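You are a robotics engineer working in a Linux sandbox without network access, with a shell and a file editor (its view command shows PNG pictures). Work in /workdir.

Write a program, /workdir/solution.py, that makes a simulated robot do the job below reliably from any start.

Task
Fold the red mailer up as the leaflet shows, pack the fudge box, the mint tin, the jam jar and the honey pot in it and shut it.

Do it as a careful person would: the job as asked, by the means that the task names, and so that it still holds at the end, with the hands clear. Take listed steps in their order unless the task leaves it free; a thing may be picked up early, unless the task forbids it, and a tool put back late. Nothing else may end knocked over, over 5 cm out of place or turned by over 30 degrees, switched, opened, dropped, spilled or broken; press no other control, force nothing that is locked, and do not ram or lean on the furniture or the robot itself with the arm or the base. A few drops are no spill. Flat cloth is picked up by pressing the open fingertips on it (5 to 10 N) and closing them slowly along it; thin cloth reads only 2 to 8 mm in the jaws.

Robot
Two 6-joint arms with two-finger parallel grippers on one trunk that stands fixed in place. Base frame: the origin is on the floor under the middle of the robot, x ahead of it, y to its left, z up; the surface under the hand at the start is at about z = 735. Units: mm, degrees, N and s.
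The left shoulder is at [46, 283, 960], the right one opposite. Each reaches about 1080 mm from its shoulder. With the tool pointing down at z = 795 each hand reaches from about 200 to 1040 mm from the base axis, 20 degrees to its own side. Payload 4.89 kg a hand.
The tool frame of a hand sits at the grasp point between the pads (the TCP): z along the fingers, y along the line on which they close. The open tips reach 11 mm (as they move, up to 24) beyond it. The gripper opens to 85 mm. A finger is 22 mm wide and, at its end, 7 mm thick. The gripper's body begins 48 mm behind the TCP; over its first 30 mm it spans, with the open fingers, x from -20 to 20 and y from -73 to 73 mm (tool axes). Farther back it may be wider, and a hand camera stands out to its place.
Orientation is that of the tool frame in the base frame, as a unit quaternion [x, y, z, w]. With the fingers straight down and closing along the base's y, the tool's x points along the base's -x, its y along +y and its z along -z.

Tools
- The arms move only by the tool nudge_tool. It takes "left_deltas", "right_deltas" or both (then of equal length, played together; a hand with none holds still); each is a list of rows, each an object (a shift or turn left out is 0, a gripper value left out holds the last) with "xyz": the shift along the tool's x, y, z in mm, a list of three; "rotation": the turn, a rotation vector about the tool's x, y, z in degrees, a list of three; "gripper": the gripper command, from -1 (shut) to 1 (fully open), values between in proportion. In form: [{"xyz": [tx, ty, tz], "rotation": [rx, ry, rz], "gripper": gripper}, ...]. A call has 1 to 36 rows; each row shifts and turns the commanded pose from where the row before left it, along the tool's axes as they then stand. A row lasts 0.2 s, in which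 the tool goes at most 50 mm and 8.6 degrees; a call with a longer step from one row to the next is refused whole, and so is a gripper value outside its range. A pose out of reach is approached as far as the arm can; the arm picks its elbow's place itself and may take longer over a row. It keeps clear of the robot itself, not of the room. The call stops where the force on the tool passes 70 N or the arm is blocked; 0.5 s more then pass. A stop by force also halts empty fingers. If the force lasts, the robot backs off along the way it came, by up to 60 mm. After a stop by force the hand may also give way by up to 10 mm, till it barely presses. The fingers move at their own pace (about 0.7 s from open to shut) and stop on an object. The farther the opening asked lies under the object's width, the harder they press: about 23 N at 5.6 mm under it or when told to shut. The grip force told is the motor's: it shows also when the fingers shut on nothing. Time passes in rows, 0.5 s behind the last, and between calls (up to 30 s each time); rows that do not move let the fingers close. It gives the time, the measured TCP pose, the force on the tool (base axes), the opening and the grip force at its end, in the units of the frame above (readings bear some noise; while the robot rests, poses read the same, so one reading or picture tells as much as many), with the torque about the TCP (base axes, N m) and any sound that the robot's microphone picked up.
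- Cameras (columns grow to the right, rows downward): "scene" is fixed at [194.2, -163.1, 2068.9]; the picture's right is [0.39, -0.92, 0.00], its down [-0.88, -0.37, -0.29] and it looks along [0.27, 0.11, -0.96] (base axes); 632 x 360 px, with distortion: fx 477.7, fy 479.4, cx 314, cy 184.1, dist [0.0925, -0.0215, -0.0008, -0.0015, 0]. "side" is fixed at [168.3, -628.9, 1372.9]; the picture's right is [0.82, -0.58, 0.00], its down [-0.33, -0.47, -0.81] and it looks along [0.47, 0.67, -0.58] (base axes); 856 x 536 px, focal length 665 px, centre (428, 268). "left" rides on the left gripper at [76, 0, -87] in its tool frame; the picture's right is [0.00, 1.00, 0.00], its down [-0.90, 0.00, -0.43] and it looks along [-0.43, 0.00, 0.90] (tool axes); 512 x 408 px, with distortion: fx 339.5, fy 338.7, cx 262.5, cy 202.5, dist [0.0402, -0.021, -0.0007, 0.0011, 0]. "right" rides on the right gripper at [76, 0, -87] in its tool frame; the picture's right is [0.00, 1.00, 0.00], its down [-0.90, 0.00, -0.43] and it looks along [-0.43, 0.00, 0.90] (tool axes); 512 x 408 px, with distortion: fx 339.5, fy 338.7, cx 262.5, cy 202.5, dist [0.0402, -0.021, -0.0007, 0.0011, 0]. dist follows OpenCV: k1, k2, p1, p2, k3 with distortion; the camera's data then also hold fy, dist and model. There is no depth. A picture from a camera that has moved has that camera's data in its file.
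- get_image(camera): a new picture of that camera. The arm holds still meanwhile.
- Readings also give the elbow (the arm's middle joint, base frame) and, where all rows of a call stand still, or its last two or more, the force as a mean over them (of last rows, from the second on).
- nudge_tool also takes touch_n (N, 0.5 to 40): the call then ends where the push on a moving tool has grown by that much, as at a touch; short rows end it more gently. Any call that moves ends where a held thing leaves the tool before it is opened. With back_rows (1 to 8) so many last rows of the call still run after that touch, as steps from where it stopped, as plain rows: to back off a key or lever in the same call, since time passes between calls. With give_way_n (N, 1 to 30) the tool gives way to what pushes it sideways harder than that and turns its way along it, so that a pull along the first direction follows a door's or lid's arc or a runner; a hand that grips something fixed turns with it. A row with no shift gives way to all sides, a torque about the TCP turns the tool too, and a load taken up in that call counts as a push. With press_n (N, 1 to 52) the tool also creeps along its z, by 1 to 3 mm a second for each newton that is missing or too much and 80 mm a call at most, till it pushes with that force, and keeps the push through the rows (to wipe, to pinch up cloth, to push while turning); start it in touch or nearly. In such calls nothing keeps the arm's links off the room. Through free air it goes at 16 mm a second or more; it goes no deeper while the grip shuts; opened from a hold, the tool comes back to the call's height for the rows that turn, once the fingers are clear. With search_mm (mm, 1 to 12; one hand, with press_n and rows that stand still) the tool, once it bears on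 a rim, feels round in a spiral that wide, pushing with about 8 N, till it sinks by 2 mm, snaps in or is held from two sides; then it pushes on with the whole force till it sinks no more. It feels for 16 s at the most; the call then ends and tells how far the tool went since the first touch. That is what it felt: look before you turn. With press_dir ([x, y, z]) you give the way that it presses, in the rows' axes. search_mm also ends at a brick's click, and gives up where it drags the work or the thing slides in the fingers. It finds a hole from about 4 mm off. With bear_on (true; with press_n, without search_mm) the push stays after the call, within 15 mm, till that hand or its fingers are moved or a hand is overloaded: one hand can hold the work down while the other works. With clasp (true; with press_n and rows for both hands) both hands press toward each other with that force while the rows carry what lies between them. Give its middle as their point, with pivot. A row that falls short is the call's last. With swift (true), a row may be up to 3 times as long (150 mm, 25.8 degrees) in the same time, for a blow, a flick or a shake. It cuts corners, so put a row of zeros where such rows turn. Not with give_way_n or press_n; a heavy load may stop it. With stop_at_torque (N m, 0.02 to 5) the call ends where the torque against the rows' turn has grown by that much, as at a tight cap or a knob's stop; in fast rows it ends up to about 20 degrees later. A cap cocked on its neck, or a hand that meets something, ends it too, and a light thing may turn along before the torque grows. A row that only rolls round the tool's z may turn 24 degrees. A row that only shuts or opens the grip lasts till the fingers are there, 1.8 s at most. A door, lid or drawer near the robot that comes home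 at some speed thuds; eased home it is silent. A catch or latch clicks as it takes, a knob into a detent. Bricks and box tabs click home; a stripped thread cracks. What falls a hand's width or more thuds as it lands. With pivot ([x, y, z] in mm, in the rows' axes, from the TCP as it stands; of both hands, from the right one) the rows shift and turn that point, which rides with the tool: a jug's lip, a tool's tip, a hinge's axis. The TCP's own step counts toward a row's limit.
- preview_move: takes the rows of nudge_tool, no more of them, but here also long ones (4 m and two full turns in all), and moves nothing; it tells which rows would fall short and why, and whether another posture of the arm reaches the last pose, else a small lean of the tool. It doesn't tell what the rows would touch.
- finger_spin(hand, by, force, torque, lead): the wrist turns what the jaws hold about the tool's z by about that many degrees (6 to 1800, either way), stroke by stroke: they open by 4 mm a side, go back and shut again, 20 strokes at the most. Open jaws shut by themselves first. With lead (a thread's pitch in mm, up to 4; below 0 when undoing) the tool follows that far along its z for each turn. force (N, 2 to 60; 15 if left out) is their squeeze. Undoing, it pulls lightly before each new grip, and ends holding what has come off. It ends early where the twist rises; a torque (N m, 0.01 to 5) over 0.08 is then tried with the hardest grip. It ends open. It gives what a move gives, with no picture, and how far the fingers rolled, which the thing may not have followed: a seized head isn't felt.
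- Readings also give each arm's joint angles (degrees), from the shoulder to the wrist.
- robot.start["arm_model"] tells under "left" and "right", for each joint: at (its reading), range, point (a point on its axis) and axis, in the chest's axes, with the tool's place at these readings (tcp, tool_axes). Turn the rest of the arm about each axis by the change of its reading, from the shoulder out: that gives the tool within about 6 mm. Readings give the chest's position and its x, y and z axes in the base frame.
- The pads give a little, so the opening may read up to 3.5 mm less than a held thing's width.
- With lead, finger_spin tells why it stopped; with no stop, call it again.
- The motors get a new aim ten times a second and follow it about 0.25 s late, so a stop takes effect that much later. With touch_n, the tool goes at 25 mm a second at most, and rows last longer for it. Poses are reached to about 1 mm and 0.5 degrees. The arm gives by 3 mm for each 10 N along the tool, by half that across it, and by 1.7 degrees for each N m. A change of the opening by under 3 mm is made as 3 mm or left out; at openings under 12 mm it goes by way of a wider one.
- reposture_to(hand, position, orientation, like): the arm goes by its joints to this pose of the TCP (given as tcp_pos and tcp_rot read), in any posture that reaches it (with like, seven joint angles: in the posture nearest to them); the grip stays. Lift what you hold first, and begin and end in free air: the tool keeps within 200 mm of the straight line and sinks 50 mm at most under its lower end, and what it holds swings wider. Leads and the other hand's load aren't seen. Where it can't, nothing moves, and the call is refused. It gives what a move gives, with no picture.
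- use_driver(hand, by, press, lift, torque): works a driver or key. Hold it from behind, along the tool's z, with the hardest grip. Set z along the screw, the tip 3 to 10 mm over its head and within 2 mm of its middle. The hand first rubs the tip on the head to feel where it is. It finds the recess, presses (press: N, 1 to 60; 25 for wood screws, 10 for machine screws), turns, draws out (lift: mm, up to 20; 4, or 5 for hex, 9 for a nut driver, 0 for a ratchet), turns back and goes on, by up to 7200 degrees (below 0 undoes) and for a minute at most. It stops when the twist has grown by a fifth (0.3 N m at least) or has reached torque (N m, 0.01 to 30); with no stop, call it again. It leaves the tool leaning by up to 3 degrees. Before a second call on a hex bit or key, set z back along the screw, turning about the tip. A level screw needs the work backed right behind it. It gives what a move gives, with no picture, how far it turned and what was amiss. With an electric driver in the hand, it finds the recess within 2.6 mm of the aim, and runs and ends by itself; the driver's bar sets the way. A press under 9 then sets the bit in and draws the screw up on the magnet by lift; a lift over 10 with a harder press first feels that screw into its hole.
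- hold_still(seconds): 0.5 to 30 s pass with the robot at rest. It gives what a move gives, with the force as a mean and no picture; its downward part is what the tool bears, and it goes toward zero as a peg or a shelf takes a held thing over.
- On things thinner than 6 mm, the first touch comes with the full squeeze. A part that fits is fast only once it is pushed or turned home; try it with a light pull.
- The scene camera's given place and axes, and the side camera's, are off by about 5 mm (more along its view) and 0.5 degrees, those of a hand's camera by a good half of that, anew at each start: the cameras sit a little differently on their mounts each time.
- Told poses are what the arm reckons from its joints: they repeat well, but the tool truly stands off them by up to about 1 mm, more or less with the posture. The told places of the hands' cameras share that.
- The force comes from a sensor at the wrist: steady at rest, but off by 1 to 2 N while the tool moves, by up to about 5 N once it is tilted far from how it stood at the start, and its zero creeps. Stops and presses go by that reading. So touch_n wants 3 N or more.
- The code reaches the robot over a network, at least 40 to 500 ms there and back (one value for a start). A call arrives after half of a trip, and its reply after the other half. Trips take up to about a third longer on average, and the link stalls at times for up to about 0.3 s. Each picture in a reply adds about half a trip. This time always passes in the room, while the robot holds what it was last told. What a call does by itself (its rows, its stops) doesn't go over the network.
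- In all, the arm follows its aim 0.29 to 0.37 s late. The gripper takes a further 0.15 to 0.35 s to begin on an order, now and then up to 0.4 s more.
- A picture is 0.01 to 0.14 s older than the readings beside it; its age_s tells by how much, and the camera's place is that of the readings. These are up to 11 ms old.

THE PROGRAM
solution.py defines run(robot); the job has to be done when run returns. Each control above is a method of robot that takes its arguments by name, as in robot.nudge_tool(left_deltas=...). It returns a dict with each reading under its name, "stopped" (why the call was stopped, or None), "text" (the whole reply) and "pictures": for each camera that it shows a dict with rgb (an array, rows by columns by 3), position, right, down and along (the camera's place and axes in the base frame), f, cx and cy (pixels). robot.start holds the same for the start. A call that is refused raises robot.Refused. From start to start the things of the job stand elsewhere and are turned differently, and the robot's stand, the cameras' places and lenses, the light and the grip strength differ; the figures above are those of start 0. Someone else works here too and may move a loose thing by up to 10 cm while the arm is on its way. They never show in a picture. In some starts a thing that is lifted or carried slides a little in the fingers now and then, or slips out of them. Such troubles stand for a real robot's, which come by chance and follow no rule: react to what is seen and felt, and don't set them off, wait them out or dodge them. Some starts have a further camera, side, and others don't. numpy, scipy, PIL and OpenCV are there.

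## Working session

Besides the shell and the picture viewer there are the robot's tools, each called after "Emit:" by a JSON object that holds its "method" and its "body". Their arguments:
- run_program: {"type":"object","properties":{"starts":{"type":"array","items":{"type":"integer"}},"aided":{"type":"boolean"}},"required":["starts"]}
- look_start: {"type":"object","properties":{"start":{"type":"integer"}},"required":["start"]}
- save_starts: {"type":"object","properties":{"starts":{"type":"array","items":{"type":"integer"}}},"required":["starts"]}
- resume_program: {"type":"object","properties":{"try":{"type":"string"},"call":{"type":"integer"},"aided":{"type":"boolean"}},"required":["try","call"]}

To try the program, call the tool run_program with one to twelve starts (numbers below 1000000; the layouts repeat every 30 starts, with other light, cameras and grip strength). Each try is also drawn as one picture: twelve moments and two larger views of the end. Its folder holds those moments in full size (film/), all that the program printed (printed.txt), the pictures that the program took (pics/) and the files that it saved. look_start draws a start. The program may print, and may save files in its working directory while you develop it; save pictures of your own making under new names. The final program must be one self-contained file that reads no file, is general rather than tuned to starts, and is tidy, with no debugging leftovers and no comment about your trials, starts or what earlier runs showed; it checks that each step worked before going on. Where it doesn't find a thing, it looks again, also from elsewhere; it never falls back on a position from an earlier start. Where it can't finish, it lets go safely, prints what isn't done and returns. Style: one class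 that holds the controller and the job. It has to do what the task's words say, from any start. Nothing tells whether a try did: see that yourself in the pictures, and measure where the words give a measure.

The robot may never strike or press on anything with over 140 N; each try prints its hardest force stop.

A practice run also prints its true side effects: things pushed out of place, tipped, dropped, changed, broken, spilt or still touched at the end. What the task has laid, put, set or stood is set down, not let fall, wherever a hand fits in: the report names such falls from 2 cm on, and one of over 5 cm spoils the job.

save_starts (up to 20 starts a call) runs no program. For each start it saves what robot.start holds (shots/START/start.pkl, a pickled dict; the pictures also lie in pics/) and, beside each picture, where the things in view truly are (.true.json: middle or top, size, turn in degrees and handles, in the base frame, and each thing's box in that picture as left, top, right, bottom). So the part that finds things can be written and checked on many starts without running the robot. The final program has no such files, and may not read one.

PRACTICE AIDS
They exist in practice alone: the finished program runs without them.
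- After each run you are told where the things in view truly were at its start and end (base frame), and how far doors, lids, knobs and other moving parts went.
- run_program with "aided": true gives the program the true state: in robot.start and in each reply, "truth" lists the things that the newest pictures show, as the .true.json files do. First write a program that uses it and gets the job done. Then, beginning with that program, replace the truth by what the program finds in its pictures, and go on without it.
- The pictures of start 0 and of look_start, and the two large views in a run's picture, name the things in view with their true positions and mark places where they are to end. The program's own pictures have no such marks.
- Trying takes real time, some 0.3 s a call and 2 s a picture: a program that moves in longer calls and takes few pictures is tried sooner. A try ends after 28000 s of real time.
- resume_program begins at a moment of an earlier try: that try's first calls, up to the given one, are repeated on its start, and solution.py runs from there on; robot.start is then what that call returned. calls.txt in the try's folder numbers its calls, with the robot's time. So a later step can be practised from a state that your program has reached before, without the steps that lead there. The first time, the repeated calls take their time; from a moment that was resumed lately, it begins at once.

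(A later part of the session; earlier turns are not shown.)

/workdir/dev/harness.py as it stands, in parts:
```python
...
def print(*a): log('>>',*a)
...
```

View /workdir/v0.png

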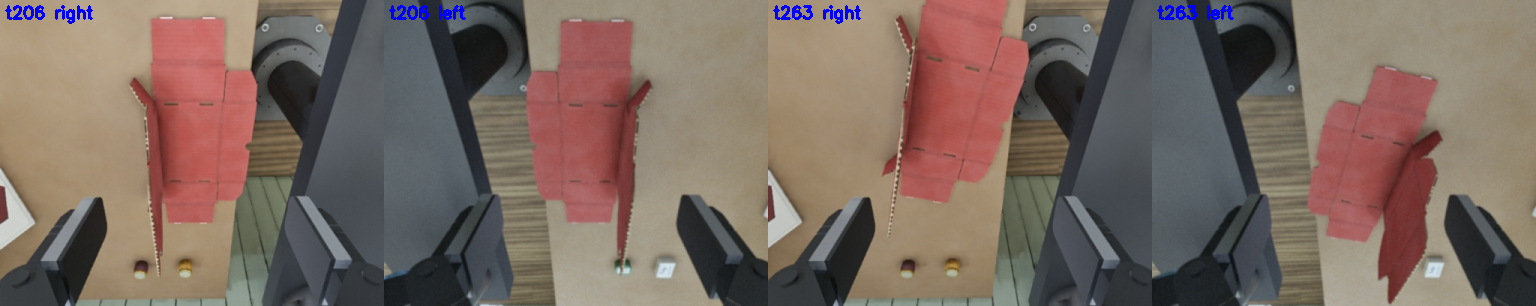

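```bash
cd /workdir && grep -n -B9 -A16 "stop: pick" runs/063_start82/moves.txt | cut -c1-230; cut -c1-200 runs/063_start82/mylog.txt | grep -v "^== .*inspect:fold_[bfew]"
```

```text
257-c315 set_down t808.9 L tip[-34.8 32.  95.4] e[0.2 0.1 -0.8] F[1.4 0.4 0.4] w49.9 
258-c316 look t811.4 L tip[0.5 -12.4 266.8] e[0.3 -0.5 -0.7] F[0.8 -0.1 -0.8] w85.2 
259-c318 look_inside t815.5 L tip[210.4 -10.6 149.5] e[0.2 -0.6 -0.5] F[1.2 0.9 0.4] w40.4 
260-   t816 c318 inside 6664 [585.5 -57.7 -89.2] [('fudg', [17.0, -28.0, 14.0], 0), ('mint', [-26.0, 29.0, 15.0], 0), ('jam ', [37.0, 32.0, 21.0], 0), ('hone', [-403.0, 23.0, 18.0], 0)]
261-c319 look t818.5 L tip[401.9 -15.6 176. ] e[-0. -0.7 0.2] F[0.5 0.2 0. ] w85.2 
262-c321 look t821.3 L tip[402.6 22.  84.8] e[-0. -0.7 -0.2] F[0.8 0.2 0.6] w85.2 
263-c323 pick t823.3 L tip[402.4 22.1 68.8] e[-0.2 -0.6 -0.2] F[0.7 0.1 0.7] w85.2 
264-c324 pick t825.8 L tip[403.2 21.6 34.8] e[0.6 -1.1 -0.2] F[0.4 -0.1 0.3] w85.2 
265-c325 pick t828.1 L tip[403.1 21.6 23. ] e[0.5 -1.1 -0.1] F[-0.1 -0.2 0.5] w38.9 
266:   stop: pick pick stopped in row 2 (left hand): the held thing left the tool; the commanded pose is now the measured one
267-c326 pick t829.7 L tip[403.4 21.1 37. ] e[-0. 0. 0.] F[0.6 0.1 -0.1] w0.0 stopped in row 2 (left hand): the held thing left the tool; the commanded pose is now the measured one
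268-c327 pick t832.8 L tip[402.7 22.4 95.2] e[0.2 -0.4 0.2] F[0.9 0. 0.1] w85.2 
269-c328 look t834.8 L tip[403.4 -14.1 175.6] e[0.4 -0.1 -0.2] F[1.1 0.6 0.2] w85.2 
270-c330 look t837.6 L tip[406.9 22.3 84.8] e[-0.2 0. -0.2] F[0.4 0.3 0. ] w85.2 
271-c332 pick t839.6 L tip[406.9 22.1 69.1] e[-0.2 -0.2 0.1] F[0.8 0.9 0.6] w85.2 
272-c333 pick t842.1 L tip[406.7 22.8 34.7] e[-0.4 0.5 -0.3] F[0.6 0.3 0.3] w85.2 
273-c334 pick t844.6 L tip[406.6 22.8 22.9] e[-0.4 0.4 -0.2] F[0.4 0.5 0.8] w38.4 
274-c335 pick t846.1 L tip[406.8 22.6 37.6] e[-0.2 0.2 -0.5] F[0.9 0.3 -0.7] w38.4 
275-   t846 c335 picked honey pot [602.1 349.7  90. ] true [603.0, 351.0, 753.0] yaw 0 w 38.4
276-c336 carry t850.6 L tip[44.9 -24.3 46.1] e[-0.1 -0.4 0. ] F[0.5 0.3 -0.2] w38.4 
277-c337 set_down t852.9 L tip[45.1 -24.3 26. ] e[-0. 0. 0.] F[0.4 0.3 1.1] w38.4 stopped in row 5 (left hand): the force on the tool changed by as much as was asked; the commanded pose now lies on the row's line, as far along as 
278-c338 set_down t854.9 L tip[45.1 -24.3 27.7] e[-0. 0. 0.] F[0.5 -0.1 0.6] w49.9 
279-c339 set_down t856.6 L tip[45.3 -24.  99.1] e[0.3 0.1 -0.7] F[0.9 0.8 -0.3] w49.9 
280-c340 look t858.9 L tip[0.8 -11.2 267.5] e[0.6 0.7 -0. ] F[0.4 0.6 -0.4] w85.2 
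281-c342 look_inside t863.1 L tip[210.4 -9.8 150.1] e[0.4 0.3 0.1] F[0.9 0.6 0.8] w39.6 
282-   t863 c342 inside 8288 [585.5 -57.7 -89.2] [('fudg', [17.0, -28.0, 14.0], 0), ('mint', [-26.0, 29.0, 15.0], 0), ('jam ', [37.0, 32.0, 21.0], 0), ('hone', [-45.0, -24.0, 21.0], 0)]
----------- 13:25:10
   table 482.0 582.0 530.0 {'jam ': [787.0, 155.0], 'fudg': [612.0, -373.0], 'mint': [730.0, -387.0], 'hone': [602.0, 344.0]}
   t70 c32 picked fudge box [ 611.4 -372.4  151.7] true [613.0, -371.0, 746.0] yaw 62 w 70.0
   t98 c45 picked jam jar [786.5 155.4  90. ] true [787.0, 156.0, 753.0] yaw 0 w 38.9
== t113 c53 blank box[677.1 -38.9 -73.3] err[-0.9 -0.9 -0.3] tilt0 [232 247]/[232 247] 
== t136 c62 blank box[577.2 -54.  -87.5] err[-1.8 -1.   0.5] tilt0 [236 247]/[237 247] 
== t155 c71 blank box[576.1 -53.9 -87.6] err[-1.9 -0.9  0.4] tilt0 [235 247]/[235 247] 
== t175 c80 blank box[575.  -54.1 -87.9] err[-2.  -1.1  0.1] tilt0 [237 245]/[238 245] 
== t194 c89 blank box[575.  -53.6 -88. ] err[-2.  -1.6 -0. ] tilt0 [235 245]/[236 245] 
== t213 c98 blank box[574.9 -53.4 -88.1] err[-1.1 -1.4 -0.1] tilt0 [234 246]/[234 246] 
== t233 c107 blank box[574.9 -53.7 -88. ] err[-1.1 -1.7 -0. ] tilt0 [236 249]/[236 249] 
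== t252 c116 blank box[571.9 -54.8 -88.6] err[-1.1 -1.8  0.4] tilt0 [236 245]/[237 245] 
== t616 c237 inspect:fold_side box[584.  -55.3 -88.7] err[-1.  -1.3 -0.7] tilt0 [214 181]/[225 185] FW=88 BW=90 LID=2/1 TUCK=3/4 rFE=96/98 rBE=98 lFE=95/90 lBE=97/90 lO=89/90 lT=90/86 lI=89/93
== t714 c273 inspect:fold_side box[585.5 -57.7 -89.2] err[-1.5 -0.7 -0.2] tilt0 [187 203]/[194 212] FW=89 BW=90 TUCK=3/4 rFE=96 rBE=98 rO=88/90 rT=91/85 rI=89/94 lFE=95 lBE=97 lO=89/90 lT=94/86 lI=91/
   t733 c281 picked fudge box [ 614.5 -455.    90. ] true [614.0, -455.0, 746.0] yaw 0 w 70.0
   t750 c288 inside 3182 [585.5 -57.7 -89.2] [('fudg', [16.0, -28.0, 14.0], 0), ('mint', [329.0, 141.0, 12.0], 0), ('jam ', [-291.0, 212.0, 18.0], 0), ('hone', [-403.0, 23.0, 18.0], 0)]
   t764 c296 picked mint tin [ 730.1 -386.1   72.6] true [731.0, -385.0, 747.0] yaw 0 w 48.4
   t782 c303 inside 5210 [585.5 -57.7 -89.2] [('fudg', [16.0, -28.0, 14.0], 0), ('mint', [-26.0, 29.0, 15.0], 0), ('jam ', [-291.0, 212.0, 18.0], 0), ('hone', [-403.0, 23.0, 18.0], 0)]
   t798 c311 picked jam jar [792.3 234.5  90. ] true [793.0, 236.0, 753.0] yaw 0 w 38.9
   t816 c318 inside 6664 [585.5 -57.7 -89.2] [('fudg', [17.0, -28.0, 14.0], 0), ('mint', [-26.0, 29.0, 15.0], 0), ('jam ', [37.0, 32.0, 21.0], 0), ('hone', [-403.0, 23.0, 18.0], 0)]
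   stop: pick pick stopped in row 2 (left hand): the held thing left the tool; the commanded pose is now the measured one
   t846 c335 picked honey pot [602.1 349.7  90. ] true [603.0, 351.0, 753.0] yaw 0 w 38.4
   t863 c342 inside 8288 [585.5 -57.7 -89.2] [('fudg', [17.0, -28.0, 14.0], 0), ('mint', [-26.0, 29.0, 15.0], 0), ('jam ', [37.0, 32.0, 21.0], 0), ('hone', [-45.0, -24.0, 21.0], 0)]
== t866 c345 inspect:shut box[585.7 -59.4 -89. ] err[-1.3 -1.4 -0. ] tilt0 [188 198]/[200 206] FW=89 BW=90 TUCK=3/4 rFE=96 rBE=98 rO=88/90 rT=95/85 rI=91/94 lFE=94 lBE=97 lO=89/90 lT=94/86 lI=91/94
== t1017 c393 inspect:shut_lid box[598.7 -46.4 -96.9] err[-1.3 -1.4  0.1] tilt0 [184 174]/[193 236] FW=91 BW=89 LID=108 TUCK=92 rW=93 rFE=93 rBE=97/90 rO=89/90 rT=96/82 rI=91/98 lW=86/89 lFE=83/90 lBE
>> The mailer is folded, packed and shut.
real 1615 robot 1017
```

```bash
cd /workdir && sed -n '/inspect:shut box/,$p' runs/063_start82/moves.txt | cut -c1-150 | sed 's/FW=.*TUCK/ TUCK/' | grep -v "let_go\|look t" ; grep -h "inspect:shut box\|inspect:fold_wing\|inspect:shut_lid" runs/063_*/mylog.txt | grep -o "box\[[^]]*\]" | paste - - - - | head -20
```

```text
== t866 c345 inspect:shut box[585.7 -59.4 -89. ] err[-1.3 -1.4 -0. ] tilt0 [188 198]/[200 206]  TUCK=3/4 rFE=96 rBE=98 rO=88/90 rT=95/85 rI
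c346 fold_wing t870.3 R tip[210.1 -10.6 150.7] e[-0.1 -0.5 0.7] F[0.2 -0.9 1. ] w40.4 L tip[209.9 -9.7 149.9] e[0.1 0.4 -0.1] F[0.8 0.7 0.8] w40.0 
c347 hold t873.6 L tip[102.9 -8.2 67.5] e[-0.1 -0.2 0. ] F[1. 1.2 1.3] w60.0 
c348 hold t876.8 L tip[103.3 -6.3 61.3] e[-0. 0. 0.] F[4.3 -1.8 27.8] w62.4 
c349 fold_wing t880.7 R tip[113.3 102.7 119.6] e[-0.5 -0.7 1.6] F[1.2 -3.9 1.3] w0.0 
c350 fold_wing t885.8 R tip[51.3 40.4 119.4] e[-0.7 -1.1 1.4] F[2.4 -1.6 1.1] w0.0 
c352 fold_wing t894.8 R tip[209.4 -10.9 151.1] e[-0.7 -1.  1.1] F[-0.1 -0.7 0.2] w40.0 
== t902 c357 inspect:fold_wing box[585.6 -59.9 -89.1] err[-1.4 -0.9 -0.1] tilt0 [208 203]/[222 211]  TUCK=4/4 rW=92/93 rFE=95 rBE=98 rO=88/
c358 fold_wing t907.1 R tip[211.4 -10.5 150. ] e[1.3 -0.5 -0.1] F[0.1 -0.6 0.6] w40.8 L tip[210.2 -9.4 150.1] e[0.1 0.6 0.1] F[1.1 0.7 0.6] w40.0 
c359 hold t910.4 R tip[103.9 -7.2 67.6] e[0.7 0.7 0. ] F[0.5 -2.5 1. ] w60.8 
c360 hold t913.5 R tip[105.2 -6.6 58.6] e[0. 0. 0.] F[2.9 -4.8 26.1] w63.6 
c361 fold_wing t917.2 L tip[114.1 102.8 118.9] e[0.3 -0.6 1. ] F[1.4 1.2 0.1] w0.0 
c363 fold_wing t923.6 L tip[51.6 40.7 118. ] e[-0.4 -0.8 -0. ] F[1.9 -0.4 1.3] w0.0 
c365 fold_wing t932.6 L tip[209.8 -9.9 149.7] e[-0.2 0.1 -0.3] F[0.1 0.8 -0.3] w40.0 
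== t939 c369 inspect:fold_wing box[597.  -51.7 -97. ] err[-1.  -1.7 -0. ] tilt0 [203 244]/[214 261]  TUCK=3/4 rW=93/93 rFE=94 rBE=97 rO=89/
c370 shut_lid t943.9 R tip[210.5 -9.8 150.3] e[0.4 0.3 0.3] F[0.2 -0.5 0.4] w40.4 L tip[208.9 -10.2 149.4] e[-1.1 -0.2 -0.6] F[0.4 0.3 0.4] w40.0 
c371 hold t947.2 R tip[103.  -7.6 67.9] e[0. 0.4 0.3] F[1.6 -2.1 1.1] w60.4 
c372 hold t950.2 R tip[103.8 -6.9 59.9] e[0. 0. 0.] F[2.7 -4.5 29.5] w60.8 
c373 crease_tuck t954.0 L tip[34.5 58.5 217.7] e[-0.5 -1.2 0.5] F[0.5 0.3 0.3] w80.0 
c374 crease_tuck t956.5 L tip[34.5 59. 206.8] e[-0.5 -1.4 0.9] F[0.5 0.1 -0.3] w2.9 
c375 crease_tuck t960.0 L tip[34.1 95.6 180.1] e[-0.8 -1.2 3.2] F[4.5 -1.6 7.1] w2.9 
c377 crease_tuck t966.6 L tip[34.9 24.1 191.2] e[0.1 -0.5 0.1] F[4. 1.6 0.5] w2.9 
c378 crease_tuck t969.8 L tip[34.4 23. 277.1] e[-0.5 -1.5 0.2] F[1.2 0.5 0.4] w40.0 
c379 tuck_in t972.8 L tip[14.8 57.9 227. ] e[0. -0.4 -0. ] F[0.7 0.5 -0.1] w42.8 
c380 tuck_in t975.5 L tip[14.8 40.8 168.7] e[-0.1 -0.5 1. ] F[2.3 -0.5 4.7] w43.2 
c381 tuck_in t981.4 L tip[16.5 -39.1 80.6] e[0.1 -0.4 3.2] F[1.8 -0.1 8.3] w43.6 
c382 tuck_in t984.1 L tip[15. -46.2 67.1] e[-0. -0.3 1.1] F[1.1 1.3 2.9] w43.2 
c384 tuck_in t990.7 L tip[15.4 -45.6 136.1] e[0.5 0.2 0.2] F[1.1 1.1 -0.2] w42.8 
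c386 press_lid t996.4 L tip[9.8 -42.7 110.5] e[-0.1 -0.7 0.5] F[0.8 0.8 -0.1] w60.0 
c387 press_lid t999.1 L tip[10.4 -41.8 65.8] e[0.4 0.1 2.7] F[1.9 -1.  6.4] w60.4 
== t1017 c393 inspect:shut_lid box[598.7 -46.4 -96.9] err[-1.3 -1.4  0.1] tilt0 [184 174]/[193 236]  TUCK=92 rW=93 rFE=93 rBE=97/90
>> The mailer is folded, packed and shut.
real 1615 robot 1017
box[552.4 -27.1 -91.2]	box[552.8 -27.8 -91.3]	box[552.8 -26.9 -91.2]	box[554.  -25.1 -91.4]
box[515.8 -12.2 -90.6]	box[515.4 -13.8 -90.8]	box[515.7 -13.1 -90.6]	box[516.9 -11.6 -90.7]
box[496.3 -17.  -91.8]	box[496.2 -17.3 -92.1]	box[496.2 -17.4 -92.1]	box[497.4 -15.9 -92. ]
box[515.4  -0.1 -91.3]	box[515.3  -0.5 -91.3]	box[515.3  -0.4 -91.1]	box[516.8   1.4 -91.1]
box[516.4  -1.8 -89.9]	box[516.4  -2.1 -89.9]	box[516.4  -2.7 -89.9]	box[517.9  -1.6 -90. ]
box[529.4 -31.9 -94.6]	box[530.  -33.8 -94.3]	box[530.3 -33.1 -94.1]	box[531.6 -31.7 -94.3]
box[500.8 -67.1 -90.4]	box[500.9 -66.9 -90.4]	box[501.3 -66.9 -90.3]	box[502.2 -66.1 -90.2]
box[585.7 -59.4 -89. ]	box[585.6 -59.9 -89.1]	box[597.  -51.7 -97. ]	box[598.7 -46.4 -96.9]
box[581.1 -60.3 -91.4]	box[581.1 -60.8 -91.5]	box[581.3 -60.2 -91.5]	box[583.  -58.5 -91.4]
box[585.2 -57.  -90.4]	box[585.6 -56.  -90.4]	box[585.7 -56.1 -90.4]	box[587.1 -55.1 -90.3]
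box[513.2 -63.3 -91.2]	box[512.6 -64.6 -91.2]	box[512.8 -63.6 -91.2]	box[504.2 -54.  -87.3]
```

```bash
cd /workdir && for d in runs/06[13]_*; do echo -n "${d#runs/}: "; grep -h "seat_tabs" $d/moves.txt | awk '{n++; if ($0 ~ /click/) {match($0,/F\[[^]]*\]/); printf "n=%d %s  ", n-2, substr($0,RSTART,RLENGTH); n=0}}'; echo -n " raise:"; grep -h " raise_edge " $d/moves.txt | wc -l; done; grep -h " raise_edge " runs/063_start82/moves.txt | cut -c1-110 | head -24
```

```text
061_start33: n=5 F[3.5 1.3 26.1]  n=3 F[0.9 0.1 22. ]   raise:21
061_start34:  raise:0
061_start35: n=3 F[1. -3.7 20.3]  n=3 F[-0.6 -0.1 26.2]   raise:21
061_start40: n=5 F[1.9 -4.3 28.5]  n=5 F[10.2 -1.1 26.9]   raise:21
061_start43: n=5 F[-1.7 1. 34. ]  n=5 F[8.8 -1.8 25.6]   raise:22
061_start47:  raise:0
061_start48: n=5 F[-2.6 -1.6 37.3]  n=3 F[3.3 -0.5 26.4]   raise:22
061_start51:  raise:0
061_start55: n=5 F[-1.1 2.4 32.2]  n=3 F[-1.3 -1.1 22.3]   raise:22
061_start56:  raise:0
061_start58: n=7 F[0.2 -1.1 43.2]  n=5 F[5.5 -0. 31.7]   raise:22
061_start59: n=5 F[-1.5 -1.9 33.9]  n=3 F[-1.  1.1 18.7]   raise:22
063_start62: n=5 F[-1.5 -1.1 27.3]  n=3 F[-0.2 -3.3 25.3]   raise:22
063_start64: n=7 F[2.6 -1.2 45.5]  n=3 F[0.9 -1.9 27.4]   raise:21
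063_start72: n=5 F[-1.  1.3 27.6]  n=7 F[-1.5 -0.5 48.9]   raise:20
063_start75: n=5 F[-0.1 -1. 19.2]  n=3 F[-2.6 -1.3 27.5]   raise:21
063_start77: n=5 F[-1.4 3.8 43.8]  n=3 F[-1.6 2. 26.3]   raise:23
063_start79: n=5 F[-0.2 0.6 28.7]  n=5 F[5.4 -2.1 28.4]   raise:22
063_start81: n=5 F[-0.4 2.5 27. ]  n=3 F[-2.3 0.8 32.2]   raise:22
063_start82: n=5 F[1.1 0.2 24.8]  n=3 F[1.9 -1.7 24.7]   raise:22
063_start84: n=5 F[-2.6 -0.8 27.2]  n=3 F[-6.1 -1.8 27.2]   raise:22
063_start85:  raise:9
063_start86: n=5 F[-2.4 0.3 22.5]  n=3 F[-5.7 -2.1 21.1]   raise:21
063_start88: n=5 F[0.4 0.3 25.4]  n=3 F[0.8 -0.6 22.1]   raise:21
c119 raise_edge t266.0 R tip[45. 316.9  3.1] e[-0.1 1.3 0.1] F[0.4 -0.2 0.5] w0.0 
c121 raise_edge t269.5 R tip[44.9 313.7 -1.1] e[-0.1 1. -0.6] F[0.4 3.4 5.9] w0.0 
c122 raise_edge t271.8 R tip[45.4 307.8 -0.9] e[0. 0. 0.] F[0.6 5.2 4.6] w0.0 
c123 raise_edge t274.1 R tip[45.2 307.1 -1. ] e[0. 0. 0.] F[-0.7 11.2 4.2] w0.0 
c124 raise_edge t279.8 R tip[45.8 265.9 53.3] e[0.6 -0.6 3.4] F[0.5 6.6 10.2] w0.0 
c125 raise_edge t282.1 R tip[44.7 288.4 63. ] e[-0.6 -3.3 -3. ] F[-0.8 -0.3 -0.3] w0.0 
c151 raise_edge t363.0 R tip[23.8 -139.5 -15.5] e[-0.2 0.1 -0.5] F[-1. -0.2 0.4] w0.0 
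c152 raise_edge t364.3 R tip[23.6 -136.4 -15. ] e[-0.3 -0.8 -0.5] F[-1.6 -2.9 0.4] w0.0 
c153 raise_edge t366.6 R tip[24.8 -135.4 -15. ] e[0. 0. 0.] F[2. -13.5  2.4] w0.0 
c154 raise_edge t370.5 R tip[24. -97.8 39.5] e[-0.6 2.2 1.5] F[-2. -5.3 1.8] w0.0 
c206 raise_edge t536.0 L tip[245.1  0.1  2.5] e[1.1 0. -0.5] F[0.2 0.2 0.8] w0.0 
c208 raise_edge t539.4 L tip[241.8 -0.  -0.4] e[0.1 -0.2 -0.6] F[2.7 -0.1 4.5] w0.0 
c209 raise_edge t541.7 L tip[235.7 -0.3 -0.5] e[-0. 0. 0.] F[7.1 0. 5.5] w0.0 
c210 raise_edge t544.0 L tip[235.  -0.2 -0.3] e[-0. 0. 0.] F[11.7 -1.3 6.1] w0.0 
c211 raise_edge t549.7 L tip[188.4 -0.2 59.4] e[-2.5 0.  1.9] F[4.2 -0.6 7.5] w0.0 
c212 raise_edge t551.8 L tip[215.9 -0.4 73.2] e[-3.9 -0.2 -1.5] F[0.7 -0.4 0. ] w0.0 
c241 raise_edge t632.5 R tip[243.9 -0.5  4.2] e[0. -0.3 1.2] F[0.1 0.1 1.1] w0.0 
c244 raise_edge t638.0 R tip[240.8 -0.8 -0.6] e[1.6 -0.1 -0.4] F[2.5 -0.3 5.7] w0.0 
c245 raise_edge t640.4 R tip[233.6 -0.3 -0.8] e[0. 0. 0.] F[5.8 -0.2 5. ] w0.0 
c246 raise_edge t642.7 R tip[232.7 -0.3 -0.9] e[0. 0. 0.] F[12.6 0.6 5. ] w0.0 
c247 raise_edge t648.5 R tip[186.3 -0.2 59. ] e[-2.3 0.  2.1] F[4. 0.5 8.5] w0.0 
c248 raise_edge t650.6 R tip[214.  -0.3 72.6] e[-3.5 -0. -1.5] F[-0.3 0.2 0.2] w0.0 
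```

```bash
cd /workdir && python3 - <<'EOF'
import glob,re,numpy as np
out={}
for f in sorted(glob.glob('runs/06[013]_*/moves.txt')):
    L=[l for l in open(f) if ' raise_edge t' in l]; seq=[]
    for l in L:
        tip=np.array(re.search(r'tip\[([^]]*)\]',l).group(1).split(),float); F=np.array(re.search(r'F\[([^]]*)\]',l).group(1).split(),float); seq.append((tip,F))
    free=None
    for i,(tip,F) in enumerate(seq):
        if tip[2]<8 and (i==0 or seq[i-1][0][2]>20): free=F
        if tip[2]>20 and i and seq[i-1][0][2]<8:
            k='tuck' if tip[1]>200 else 'front' if tip[1]<-50 else 'side'; out.setdefault(k,[]).append(round(float(np.linalg.norm(F-free)),1))
for k,v in out.items(): print(k,sorted(v))
EOF
```

```text
tuck [10.0, 10.1, 10.2, 10.2, 10.3, 10.6, 10.7, 10.8, 10.8, 10.9, 10.9, 11.1, 11.2, 11.3, 11.4, 11.4, 11.4, 11.7, 11.8, 11.8, 12.2, 12.3, 12.5, 12.7]
front [0.6, 4.9, 5.0, 5.2, 5.3, 5.4, 5.7, 5.8, 5.8, 5.8, 6.1, 6.1, 6.1, 6.1, 6.2, 6.3, 6.3, 6.3, 6.4, 6.4, 6.4, 6.6, 6.6, 6.9]
side [1.5, 2.0, 2.0, 2.1, 2.3, 2.3, 2.3, 2.5, 3.2, 3.5, 5.1, 7.2, 7.8, 7.8, 8.0, 8.1, 8.1, 8.2, 8.4, 8.4, 8.5, 8.5, 8.5, 8.6, 8.8, 9.0, 9.0, 9.1, 9.2, 9.2, 9.2, 9.3, 9.4, 9.4, 9.5, 9.6, 9.7, 9.8, 9.9, 10.1, 10.4, 10.5, 10.7, 10.7]
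```

```bash
cd /workdir && ls && wc -l src/*.py && cat build.py && cat src/a_head.py src/a_vision.py
```

```text
build.py
dev
lg.sh
log.txt
m0.png
m1.png
m2.png
mont.py
mosaic_clean.png
moves.txt
mylog.txt
pics
runs
shots
solution.py
src
src_v1
src_v2
src_v3
start0
v0.png
v1.png
  148 src/a_head.py
  228 src/a_vision.py
  151 src/b_motion.py
  135 src/d_look.py
   96 src/d_slide.py
  252 src/e_fold.py
  121 src/f_pack.py
   86 src/g_shut.py
   66 src/h_job.py
    4 src/z_run.py
 1287 total
import sys,glob,re
parts=sorted(glob.glob('/workdir/src/*.py'))
txt=''.join(open(p).read() for p in parts if not(p.endswith('z_run.py') and len(sys.argv)>1))
if len(sys.argv)>1: txt+=open('/workdir/dev/harness.py').read()+open(sys.argv[1]).read()
open('/workdir/solution.py','w').write(txt); compile(txt,'solution.py','exec'); open('/workdir/log.txt','w').close()
"""Fold the red mailer, pack the four treats in it and shut it.

Mailer frame: the origin is on the table under the middle of the base, x runs to
the robot's right along the box, y towards the lid and z up. Motions are written
for the right hand and mirrored in x for the left one.
"""
import re
from collections import namedtuple
from contextlib import suppress

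import cv2
import numpy as np
from scipy.spatial import cKDTree
from scipy.spatial.transform import Rotation

RIGHT, LEFT = 1, -1
HAND = {RIGHT: "right", LEFT: "left"}
POINTING_DOWN = np.diag([-1.0, 1.0, -1.0])
HAND_CAMERA, SIGHT = np.array([76.0, 0.0, -87.0]), 17.0
TABLE, CARD, FINGER = 735.0, 3.0, 7.5
HALF_LENGTH, HALF_DEPTH, WALL = 98.0, 61.5, 63.5
BLANK_MIDDLE = np.array([0.0, 65.0, 0.0])
# The hand's yaw, the tilt and length of its line of sight, and how far to its own side it aims.
CALIBRATION_VIEWS = [(90, 35, 430, 0), (130, 16, 330, 60), (20, 25, 400, 0), (-50, 16, 260, 110)]
# Pairs of opposite corners by which the flat blank can be slid.
CAGE_CORNERS = [(far, near) for far in ((82.5, 301.0), (229.5, 57.0)) for near in ((-229.5, -57.0), (-152.5, -121.5))]

# Treat: its width in the jaws, its height, the size of the white on its top, how high the fingertips hold it,
# its place in the box and the hand's lean.
Treat = namedtuple("Treat", "width height label grip place lean")
TREATS = {
    "fudge box": Treat(70.0, 22.0, (70.0, 42.0), 7.0, (16.0, -26.0), 0.0),
    "mint tin": Treat(49.0, 24.0, (34.0, 22.0), 9.0, (-26.0, 29.0), 20.0),
    "jam jar": Treat(42.0, 36.0, (29.0, 29.0), 20.0, (35.0, 30.0), 20.0),
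    "honey pot": Treat(42.0, 36.0, (29.0, 29.0), 23.5, (-45.0, -24.0), 0.0),
}
# Fit: the mailer's pose and folds, the cameras' offsets, and for each view the edge points confirmed and expected.
Fit = namedtuple("Fit", "box angles mounts confirmed expected")


def symmetric(half):
    return half + [(-x, y) for x, y in half[::-1]]


# Panel: its parent, a point on its crease, the direction in which it leaves the crease, and its outline.
PANELS = {
    "base": (None, None, None, symmetric([(98.2, -61.5), (98.2, 61.5)])),
    "front": ("base", (0, -61.5), (0, -1), symmetric([(0, -113.5), (8, -117), (11, -124.7), (95, -124.7), (95, -61.5)])),
    "back": ("base", (0, 61.5), (0, 1), symmetric([(95, 61.5), (95, 124.5)])),
    "lid": ("back", (0, 124.5), (0, 1), symmetric([(87, 124.5), (87, 244)])),
    "tuck": ("lid", (0, 244), (0, 1), symmetric([(82.5, 244), (82.5, 281), (80, 291), (73, 298.5), (63, 301)])),
}
SIDE_PANELS = {
    "front ear": ("front", 95.0, [(95, -64), (150, -64), (152.5, -67), (152.5, -106), (127, -121), (95, -123)]),
    "back ear": ("back", 95.0, [(95, 123), (127, 121), (152.5, 106), (152.5, 67), (150, 64), (95, 64)]),
    "wing": ("lid", 87.0, [(87, 239), (141.3, 218.6), (141.3, 177), (131.3, 161), (117, 141.5), (100.7, 129), (87, 127)]),
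    "outer": ("base", 98.2, [(98.2, 63), (161.3, 63), (161.3, -63), (98.2, -63)]),
    "top": ("outer", 161.3, [(161.3, 58.5), (168.1, 58.5), (168.1, -58.5), (161.3, -58.5)]),
    "inner": ("top", 168.1, [(168.1, 58.5), (229.5, 56), (229.5, -56), (168.1, -58.5)]),
}
PANELS.update({(name, side): ((parent, side) if parent in SIDE_PANELS else parent, (side * crease, 0), (side, 0),
                              [(side * x, y) for x, y in outline[::side]])
               for name, (parent, crease, outline) in SIDE_PANELS.items() for side in HAND})


class Trouble(Exception):
    """A motion or a step did not work."""


class OutOfReach(Trouble):
    """A hand fell short of its aim."""


def sind(angle):
    return np.sin(np.radians(angle))


def cosd(angle):
    return np.cos(np.radians(angle))


def wrap(angle):
    return (angle + 180.0) % 360.0 - 180.0


def turn_z(angle):
    c, s = cosd(angle), sind(angle)
    return np.array([[c, -s, 0.0], [s, c, 0.0], [0.0, 0.0, 1.0]])


def placed(points, pose):
    """Base-frame x and y of mailer-frame points, the mailer lying at `pose`."""
    return np.asarray(points) @ turn_z(pose[2])[:2, :2].T + pose[:2]


def attitude(lean, yaw):
    """Tool axes of a hand turned by yaw about the vertical, its wrist leaning towards `lean`."""
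    swing = Rotation.from_rotvec(np.radians([-lean[1], lean[0], 0.0])).as_matrix()
    return swing @ turn_z(yaw) @ POINTING_DOWN


def gap(points, others):
    """The least distance between two sets of points."""
    return np.linalg.norm(points[:, None] - others[None], axis=2).min(initial=np.inf)


def arm_span(side, spots):
    """How far spots lie from the upright axis of an arm."""
    return np.linalg.norm(np.asarray(spots)[..., :2] - [60.0, -420.0 * side], axis=-1)


def tip_reach(width):
    """How far the fingertips stand beyond the TCP at this opening."""
    return np.sqrt(57.5 ** 2 - (width / 2 - 5.5) ** 2) - 33.0


def panel_frames(angles):
    """For each panel, the rotation and shift that take its points on the flat blank to where the folds put them."""
    frames = {"base": (np.eye(3), np.zeros(3))}
    for name, (parent, crease, outward, _) in PANELS.items():
        if parent:
            cross = np.array([[0, 0, -outward[0]], [0, 0, -outward[1]], [*outward, 0]], float)
            angle = angles.get(name, 0.0)
            fold = np.eye(3) + sind(angle) * cross + (1.0 - cosd(angle)) * cross @ cross
            pivot = np.array([*crease, CARD / 2])
            turn, shift = frames[parent]
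            frames[name] = (turn @ fold, turn @ (pivot - fold @ pivot) + shift)
    return frames


def outline_points():
    """Points along each panel's outline, with the outline's direction and outward normal (none at the corners)."""
    points, panels = [], []
    for number, (*_, outline) in enumerate(PANELS.values()):
        corners = np.c_[outline, np.zeros(len(outline))]
        sense = np.sign(np.cross(corners, np.roll(corners, -1, axis=0))[:, 2].sum())
        for start, end in zip(corners, np.roll(corners, -1, axis=0)):
            length = np.linalg.norm(end - start)
            along = (end - start) / max(length, 1e-9)
            points += [np.r_[start, np.zeros(6)]] + [np.r_[start + part * along, along, sense * np.cross(along, [0, 0, 1])]
                                                     for part in np.arange(4.0, length - 3.0, 6.0)]
        panels += [number] * (len(points) - len(panels))
    return np.array(points), np.array(panels)


OUTLINE, OUTLINE_PANEL = outline_points()


def make_view(picture, camera):
    """A picture with its camera's axes, its redness, and the pixels that the open fingers leave free."""
    view = dict(picture, camera=camera, axes=np.array([picture["right"], picture["down"], picture["along"]], float))
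    view["rgb"] = picture["rgb"].astype(np.float32)
    view["redness"] = view["rgb"] @ np.float32([1.0, -2.1, 1.0])
    rows, columns = np.indices(view["redness"].shape)
    across, down = np.abs(columns - picture["cx"]) / picture["f"], (rows - picture["cy"]) / picture["f"]
    fingers = (down > 0.11) & (across > 0.32 + 0.5 * np.maximum(down - 0.3, 0.0)) & (camera in HAND.values())
    view["free"] = np.float32(~fingers)
    view["red"] = np.where(view["redness"] > 15.0, 1, -1).astype(np.float32) * view["free"]
    return view


def remounted(view, mounts):
    """The view with its camera's offset from the told place (a shift and a turn in its own axes) put right."""
    offset = mounts.get(view["camera"], np.zeros(6))
    return dict(view, position=view["position"] + offset[:3] @ view["axes"],
                axes=Rotation.from_rotvec(offset[3:], degrees=True).as_matrix() @ view["axes"])


def project(view, points):
    local = (points - view["position"]) @ view["axes"].T
    x, y = np.moveaxis(local[..., :2] / np.maximum(local[..., 2:], 1.0), -1, 0)
    k1, k2, p1, p2, k3 = view.get("dist", np.zeros(5))
    square = np.minimum(x * x + y * y, 1.5)
    radial = 1.0 + square * (k1 + square * (k2 + square * k3)) + 2.0 * (p1 * y + p2 * x)
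    return np.stack([view["f"] * (x * radial + p2 * square) + view["cx"],
                     view.get("fy", view["f"]) * (y * radial + p1 * square) + view["cy"]], -1).clip(-5000, 5000)


def sample(image, pixels):
    return cv2.remap(image, np.float32(pixels), None, cv2.INTER_LINEAR)


def grid(xs, ys, height):
    return np.stack(np.broadcast_arrays(xs[None, :], ys[:, None], TABLE + height), -1)


def place_points(points, panels, box, angles):
    """Base-frame places of points on the flat blank; `panels` numbers the panel of each."""
    turns, shifts = (np.array(part)[panels] for part in zip(*panel_frames(angles).values()))
    return (np.einsum("nij,nj->ni", turns, points) + shifts) @ turn_z(box[2]).T + [box[0], box[1], TABLE]


def faces(view, box, angles):
    """The outline points of all panels on the face that each turns to the camera: on the blank, and as pixels."""
    low, high = (place_points(OUTLINE[:, :3] + [0, 0, z], OUTLINE_PANEL, box, angles) for z in (0.0, CARD))
    upper = np.sum((view["position"] - low) * (high - low), axis=1) > CARD ** 2 / 2
    return OUTLINE[:, :3] + np.outer(upper, [0, 0, CARD]), project(view, np.where(upper[:, None], high, low))


def silhouette(view, pixels):
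    mask = np.zeros(view["red"].shape, np.float32)
    for outline in np.split(np.int32(16 * pixels), np.flatnonzero(np.diff(OUTLINE_PANEL)) + 1):
        cv2.fillPoly(mask, [outline], 1.0, shift=4)
    return mask


def find_edges(view, box, angles, reach):
    """Where the red ends near the model's silhouette: the model's points, their panels, pixels and normals."""
    flat, pixels = faces(view, box, angles)
    along, outward = (project(view, place_points(flat + OUTLINE[:, part], OUTLINE_PANEL, box, angles)) - pixels
                      for part in (slice(3, 6), slice(6, 9)))
    normals = along[:, ::-1] * [1, -1] / np.maximum(np.linalg.norm(along, axis=1, keepdims=True), 1e-9)
    normals *= np.sign(np.sum(normals * outward, axis=1, keepdims=True))
    steps = np.arange(-reach - 3.0, reach + 3.1, 0.5)
    lines = pixels[:, None] + steps[:, None] * normals[:, None]
    model = sample(silhouette(view, pixels), lines)
    usable = ((model[:, (steps >= 2.0) & (steps <= 5.0)].max(axis=1) < 0.5)
              & (model[:, (steps <= -2.0) & (steps >= -4.0)].min(axis=1) > 0.5)
              & (sample(view["free"], lines).min(axis=1) > 0.99))
    profile = sample(view["redness"], lines)
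    inside, middle, outside = profile[:, :-12], profile[:, 6:-6], profile[:, 12:]
    level = middle - (inside + outside) / 2
    crossing = (level[:, :-1] >= 0) & (level[:, 1:] < 0) & (inside[:, 1:] > 22.0) & (outside[:, 1:] < 12.0)
    offsets = steps[6:-7] + 0.5 * level[:, :-1] / np.maximum(level[:, :-1] - level[:, 1:], 1e-6)
    offsets = np.take_along_axis(offsets, np.where(crossing, np.abs(offsets), 99.0).argmin(axis=1)[:, None], 1)
    found = usable & crossing.any(axis=1)
    return (flat[found], OUTLINE_PANEL[found], (pixels + offsets * normals)[found], normals[found]), usable.sum()


def fit_mailer(views, box, angles, loose=(), cameras=()):
    """Fit the mailer's pose, its `loose` folds and the mounts of `cameras` to the edges of the red."""
    values = prior = np.r_[box, [angles.get(name, 0.0) for name in loose], np.zeros(6 * len(cameras))]
    spread = np.r_[20.0, 20.0, 5.0, [6.0] * len(loose), [2.0, 2.0, 4.0, 0.25, 0.25, 0.25] * len(cameras)]

    def unpack(values):
        return (values[:3], {**angles, **dict(zip(loose, values[3:]))},
                dict(zip(cameras, values[3 + len(loose):].reshape(-1, 6))))

    def misses(values):
        pose, folds, mounts = unpack(values)
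        return [np.sum((project(remounted(view, mounts), place_points(flat, panels, pose, folds)) - pixels) * normals, 1)
                for view, (flat, panels, pixels, normals) in zip(views, edges)]

    for reach in (14, 8, 4, 3):
        pose, folds, mounts = unpack(values)
        edges, expected = zip(*(find_edges(remounted(view, mounts), pose, folds, reach) for view in views))
        for _ in range(3):
            miss = np.concatenate(misses(values))
            slopes = np.array([np.concatenate(misses(values + change)) - miss for change in 0.02 * np.eye(len(values))]) / 0.02
            weighted = slopes / (1.0 + (miss / (0.2 * reach)) ** 2)
            values = values - np.linalg.solve(weighted @ slopes.T + np.diag(spread ** -2),
                                              weighted @ miss + (values - prior) / spread ** 2)
    return Fit(*unpack(values), np.array([np.sum(np.abs(miss) < 1.5) for miss in misses(values)]), np.array(expected))


def scan_mailer(views, box, angles, wanted, roam):
    """A rough pose and rough folds: each value in turn is set to where the model covers the red best.

    A fold in `wanted` is tried from its last angle to its wanted range, the pose up to `roam` mm away.
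    """
    def cover(state):
        pose = np.array([state[axis] for axis in range(3)])
        return sum(np.sum(silhouette(view, faces(view, pose, state)[1]) * view["red"]) for view in views)

    spans = {axis: box[axis] + np.array([-part, part]) * roam for axis, part in enumerate((1.0, 1.0, 0.3))}
    spans.update({name: (min(angles[name] - 10.0, low), max(angles[name] + 10.0, high)) for name, (low, high) in wanted.items()})
    state = likely = {**angles, **dict(enumerate(box)), **{name: np.mean(limits) for name, limits in wanted.items()}}
    for _ in range(3):
        for key, span in spans.items():
            state = {**state, key: max(np.linspace(*span, 35),
                                       key=lambda value: cover({**state, key: value}) - 2.0 * abs(value - likely[key]))}
    return np.array([state[axis] for axis in range(3)]), {name: state[name] for name in PANELS}


def search_blank(views):
    """The rough pose of the flat blank: its shape is tried at all places and turns on a map of the red."""
    xs, ys = np.arange(150.0, 1100.0, 5.0), np.arange(-600.0, 600.0, 5.0)
    red = np.sign(sum(sample(view["red"], project(view, grid(xs, ys, CARD))) for view in views))
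    trials = []
    for heading in range(0, 360, 3):
        shape = np.zeros((113, 113), np.float32)
        for *_, outline in PANELS.values():
            corners = (np.array(outline) - BLANK_MIDDLE[:2]) @ turn_z(heading)[:2, :2].T / 5.0 + 56
            cv2.fillPoly(shape, [np.int32(16 * corners)], 1.0, shift=4)
        score = cv2.filter2D(red, -1, 2.0 * shape - cv2.dilate(shape, np.ones((7, 7))), borderType=cv2.BORDER_CONSTANT)
        row, column = np.unravel_index(score.argmax(), score.shape)
        trials.append((score.max(), *([xs[column], ys[row]] - (turn_z(heading) @ BLANK_MIDDLE)[:2]), wrap(heading)))
    return np.array(max(trials)[1:])


def colour_jumps(views, points):
    """How much the colour changes, all along it, across each column of a grid of points on the table."""
    jumps, counts = 0.0, 10.0
    for view in views:
        pixels = project(view, points)
        colour = np.log(cv2.blur(sample(view["rgb"], pixels), (3, 1)) + 10.0)
        free = sample(view["free"], pixels) > 0.99
        seen = free[:, 10:] & free[:, :-10]
        jump = np.minimum(np.linalg.norm(colour[:, 8:-2] - colour[:, 2:-8], axis=2), 0.25)
        jumps, counts = jumps + np.sum(seen * jump, axis=0), counts + seen.sum(axis=0)
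    return np.pad(jumps / counts, 5)


def find_table_edge(views):
    """The base x of the table's front edge."""
    xs = np.arange(235.0, 560.0)
    return float(xs[colour_jumps(views, grid(xs, np.arange(-480.0, 481.0, 8.0), 0.0)).argmax()])


def find_table_end(views, edge):
    """The base y of the table's left end, where a wall stands, or of the farthest table that matters."""
    ys = np.arange(480.0, 720.0)
    jumps = colour_jumps(views, grid(np.arange(edge + 20.0, edge + 450.0, 8.0), ys, 0.0).swapaxes(0, 1).copy())
    return float(ys[np.argmax(np.r_[jumps[:-1] > 0.14, True])])


def relative_colour(view):
    """The logarithm of each pixel's colour, taken against that of the table."""
    rgb = view["rgb"] + 5.0
    tan = (view["red"] < 0) & (rgb[..., 2] < 0.82 * rgb[..., 0]) & (rgb[..., 0] > 70.0)
    return np.log(rgb / np.median(rgb[tan] if tan.any() else rgb.reshape(-1, 3), axis=0))


def find_leaflet(views, edge):
    """The base x at which the free table ends: where the white of the leaflet begins behind the work."""
    xs, ys = np.arange(edge + 460.0, edge + 540.0, 2.0), np.arange(-400.0, 401.0, 5.0)
    white = np.zeros((len(ys), len(xs)), bool)
    for view in views:
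        pixels = project(view, grid(xs, ys, 0.0))
        red, _, blue = np.moveaxis(sample(relative_colour(view), pixels), -1, 0)
        white |= (blue - red > 0.17) & (blue > -0.1) & (sample(view["free"], pixels) > 0.99)
    return float(xs[np.argmax(np.r_[white.sum(axis=0)[:-1] > 8, True])])


def find_treat(view, name):
    """Every place (x, y, yaw) at which a view shows this treat: a white top of the right size in the right surround."""
    treat, colour = TREATS[name], relative_colour(view)
    xs, ys = (np.arange(-450.0, 450.0) + middle for middle in view["position"][:2] + 250.0 * view["axes"][2, :2])
    pixels = project(view, grid(xs, ys, treat.height))
    red, green, blue = np.moveaxis(sample(colour, pixels), -1, 0)
    if name == "fudge box":
        # Its sides are white too: the footprint is what looks white both at its top and near its foot.
        foot = sample(colour, project(view, grid(xs, ys, 9.0)))
        white = (blue - red > 0.17) & (blue > -0.5) & (foot[..., 2] - foot[..., 0] > 0.17)
    else:
        white = (blue - red > 0.25) & (blue > np.maximum(cv2.dilate(blue, np.ones((21, 21))) - 0.3, -0.3))
    free = sample(view["free"], pixels)
    places = []
    for contour in cv2.findContours(cv2.morphologyEx(np.uint8(white), cv2.MORPH_CLOSE, np.ones((3, 3))),
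                                    cv2.RETR_EXTERNAL, cv2.CHAIN_APPROX_SIMPLE)[0]:
        _, size, yaw = cv2.minAreaRect(contour)
        hull = cv2.convexHull(contour)
        if np.abs(np.sort(size)[::-1] + 1.0 - treat.label).max() > 7.0 or cv2.contourArea(hull) < 0.72 * np.prod(size):
            continue
        blob = cv2.fillPoly(np.zeros(white.shape, np.uint8), [hull], 1)
        distance = cv2.distanceTransform(1 - blob, cv2.DIST_L2, 3)
        ring, surround = (distance > 2.0) & (distance < 5.0), (distance > 16.0) & (distance < 20.0)
        rows, columns = np.nonzero(blob)
        spot = np.array([xs[0] + columns.mean(), ys[0] + rows.mean()])
        if free[ring].min() < 0.5 or np.mean(blue[surround] - red[surround] > 0.2) > 0.5:
            continue
        if (np.median(green[ring] - red[ring]) > 0.22) != (name == "mint tin"):
            continue
        if name in ("fudge box", "mint tin") or shows_jam(view, colour, spot) == (name == "jam jar"):
            places.append(np.r_[spot, yaw + 90.0 * (size[0] < size[1])])
    return places


def shows_jam(view, colour, spot):
    """Whether the side of a jar is dark red rather than amber."""
    towards = np.degrees(np.arctan2(*(view["position"][:2] - spot)[::-1])) + np.arange(-60.0, 61.0, 6.0)
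    side = np.stack(np.broadcast_arrays(spot[0] + 20.0 * cosd(towards), spot[1] + 20.0 * sind(towards),
                                        TABLE + np.arange(17.0, 27.0)[:, None]), -1)
    return bool(np.mean(sample(colour, project(view, side)) @ [1.0, -2.0, 1.0]) > -0.03)
```

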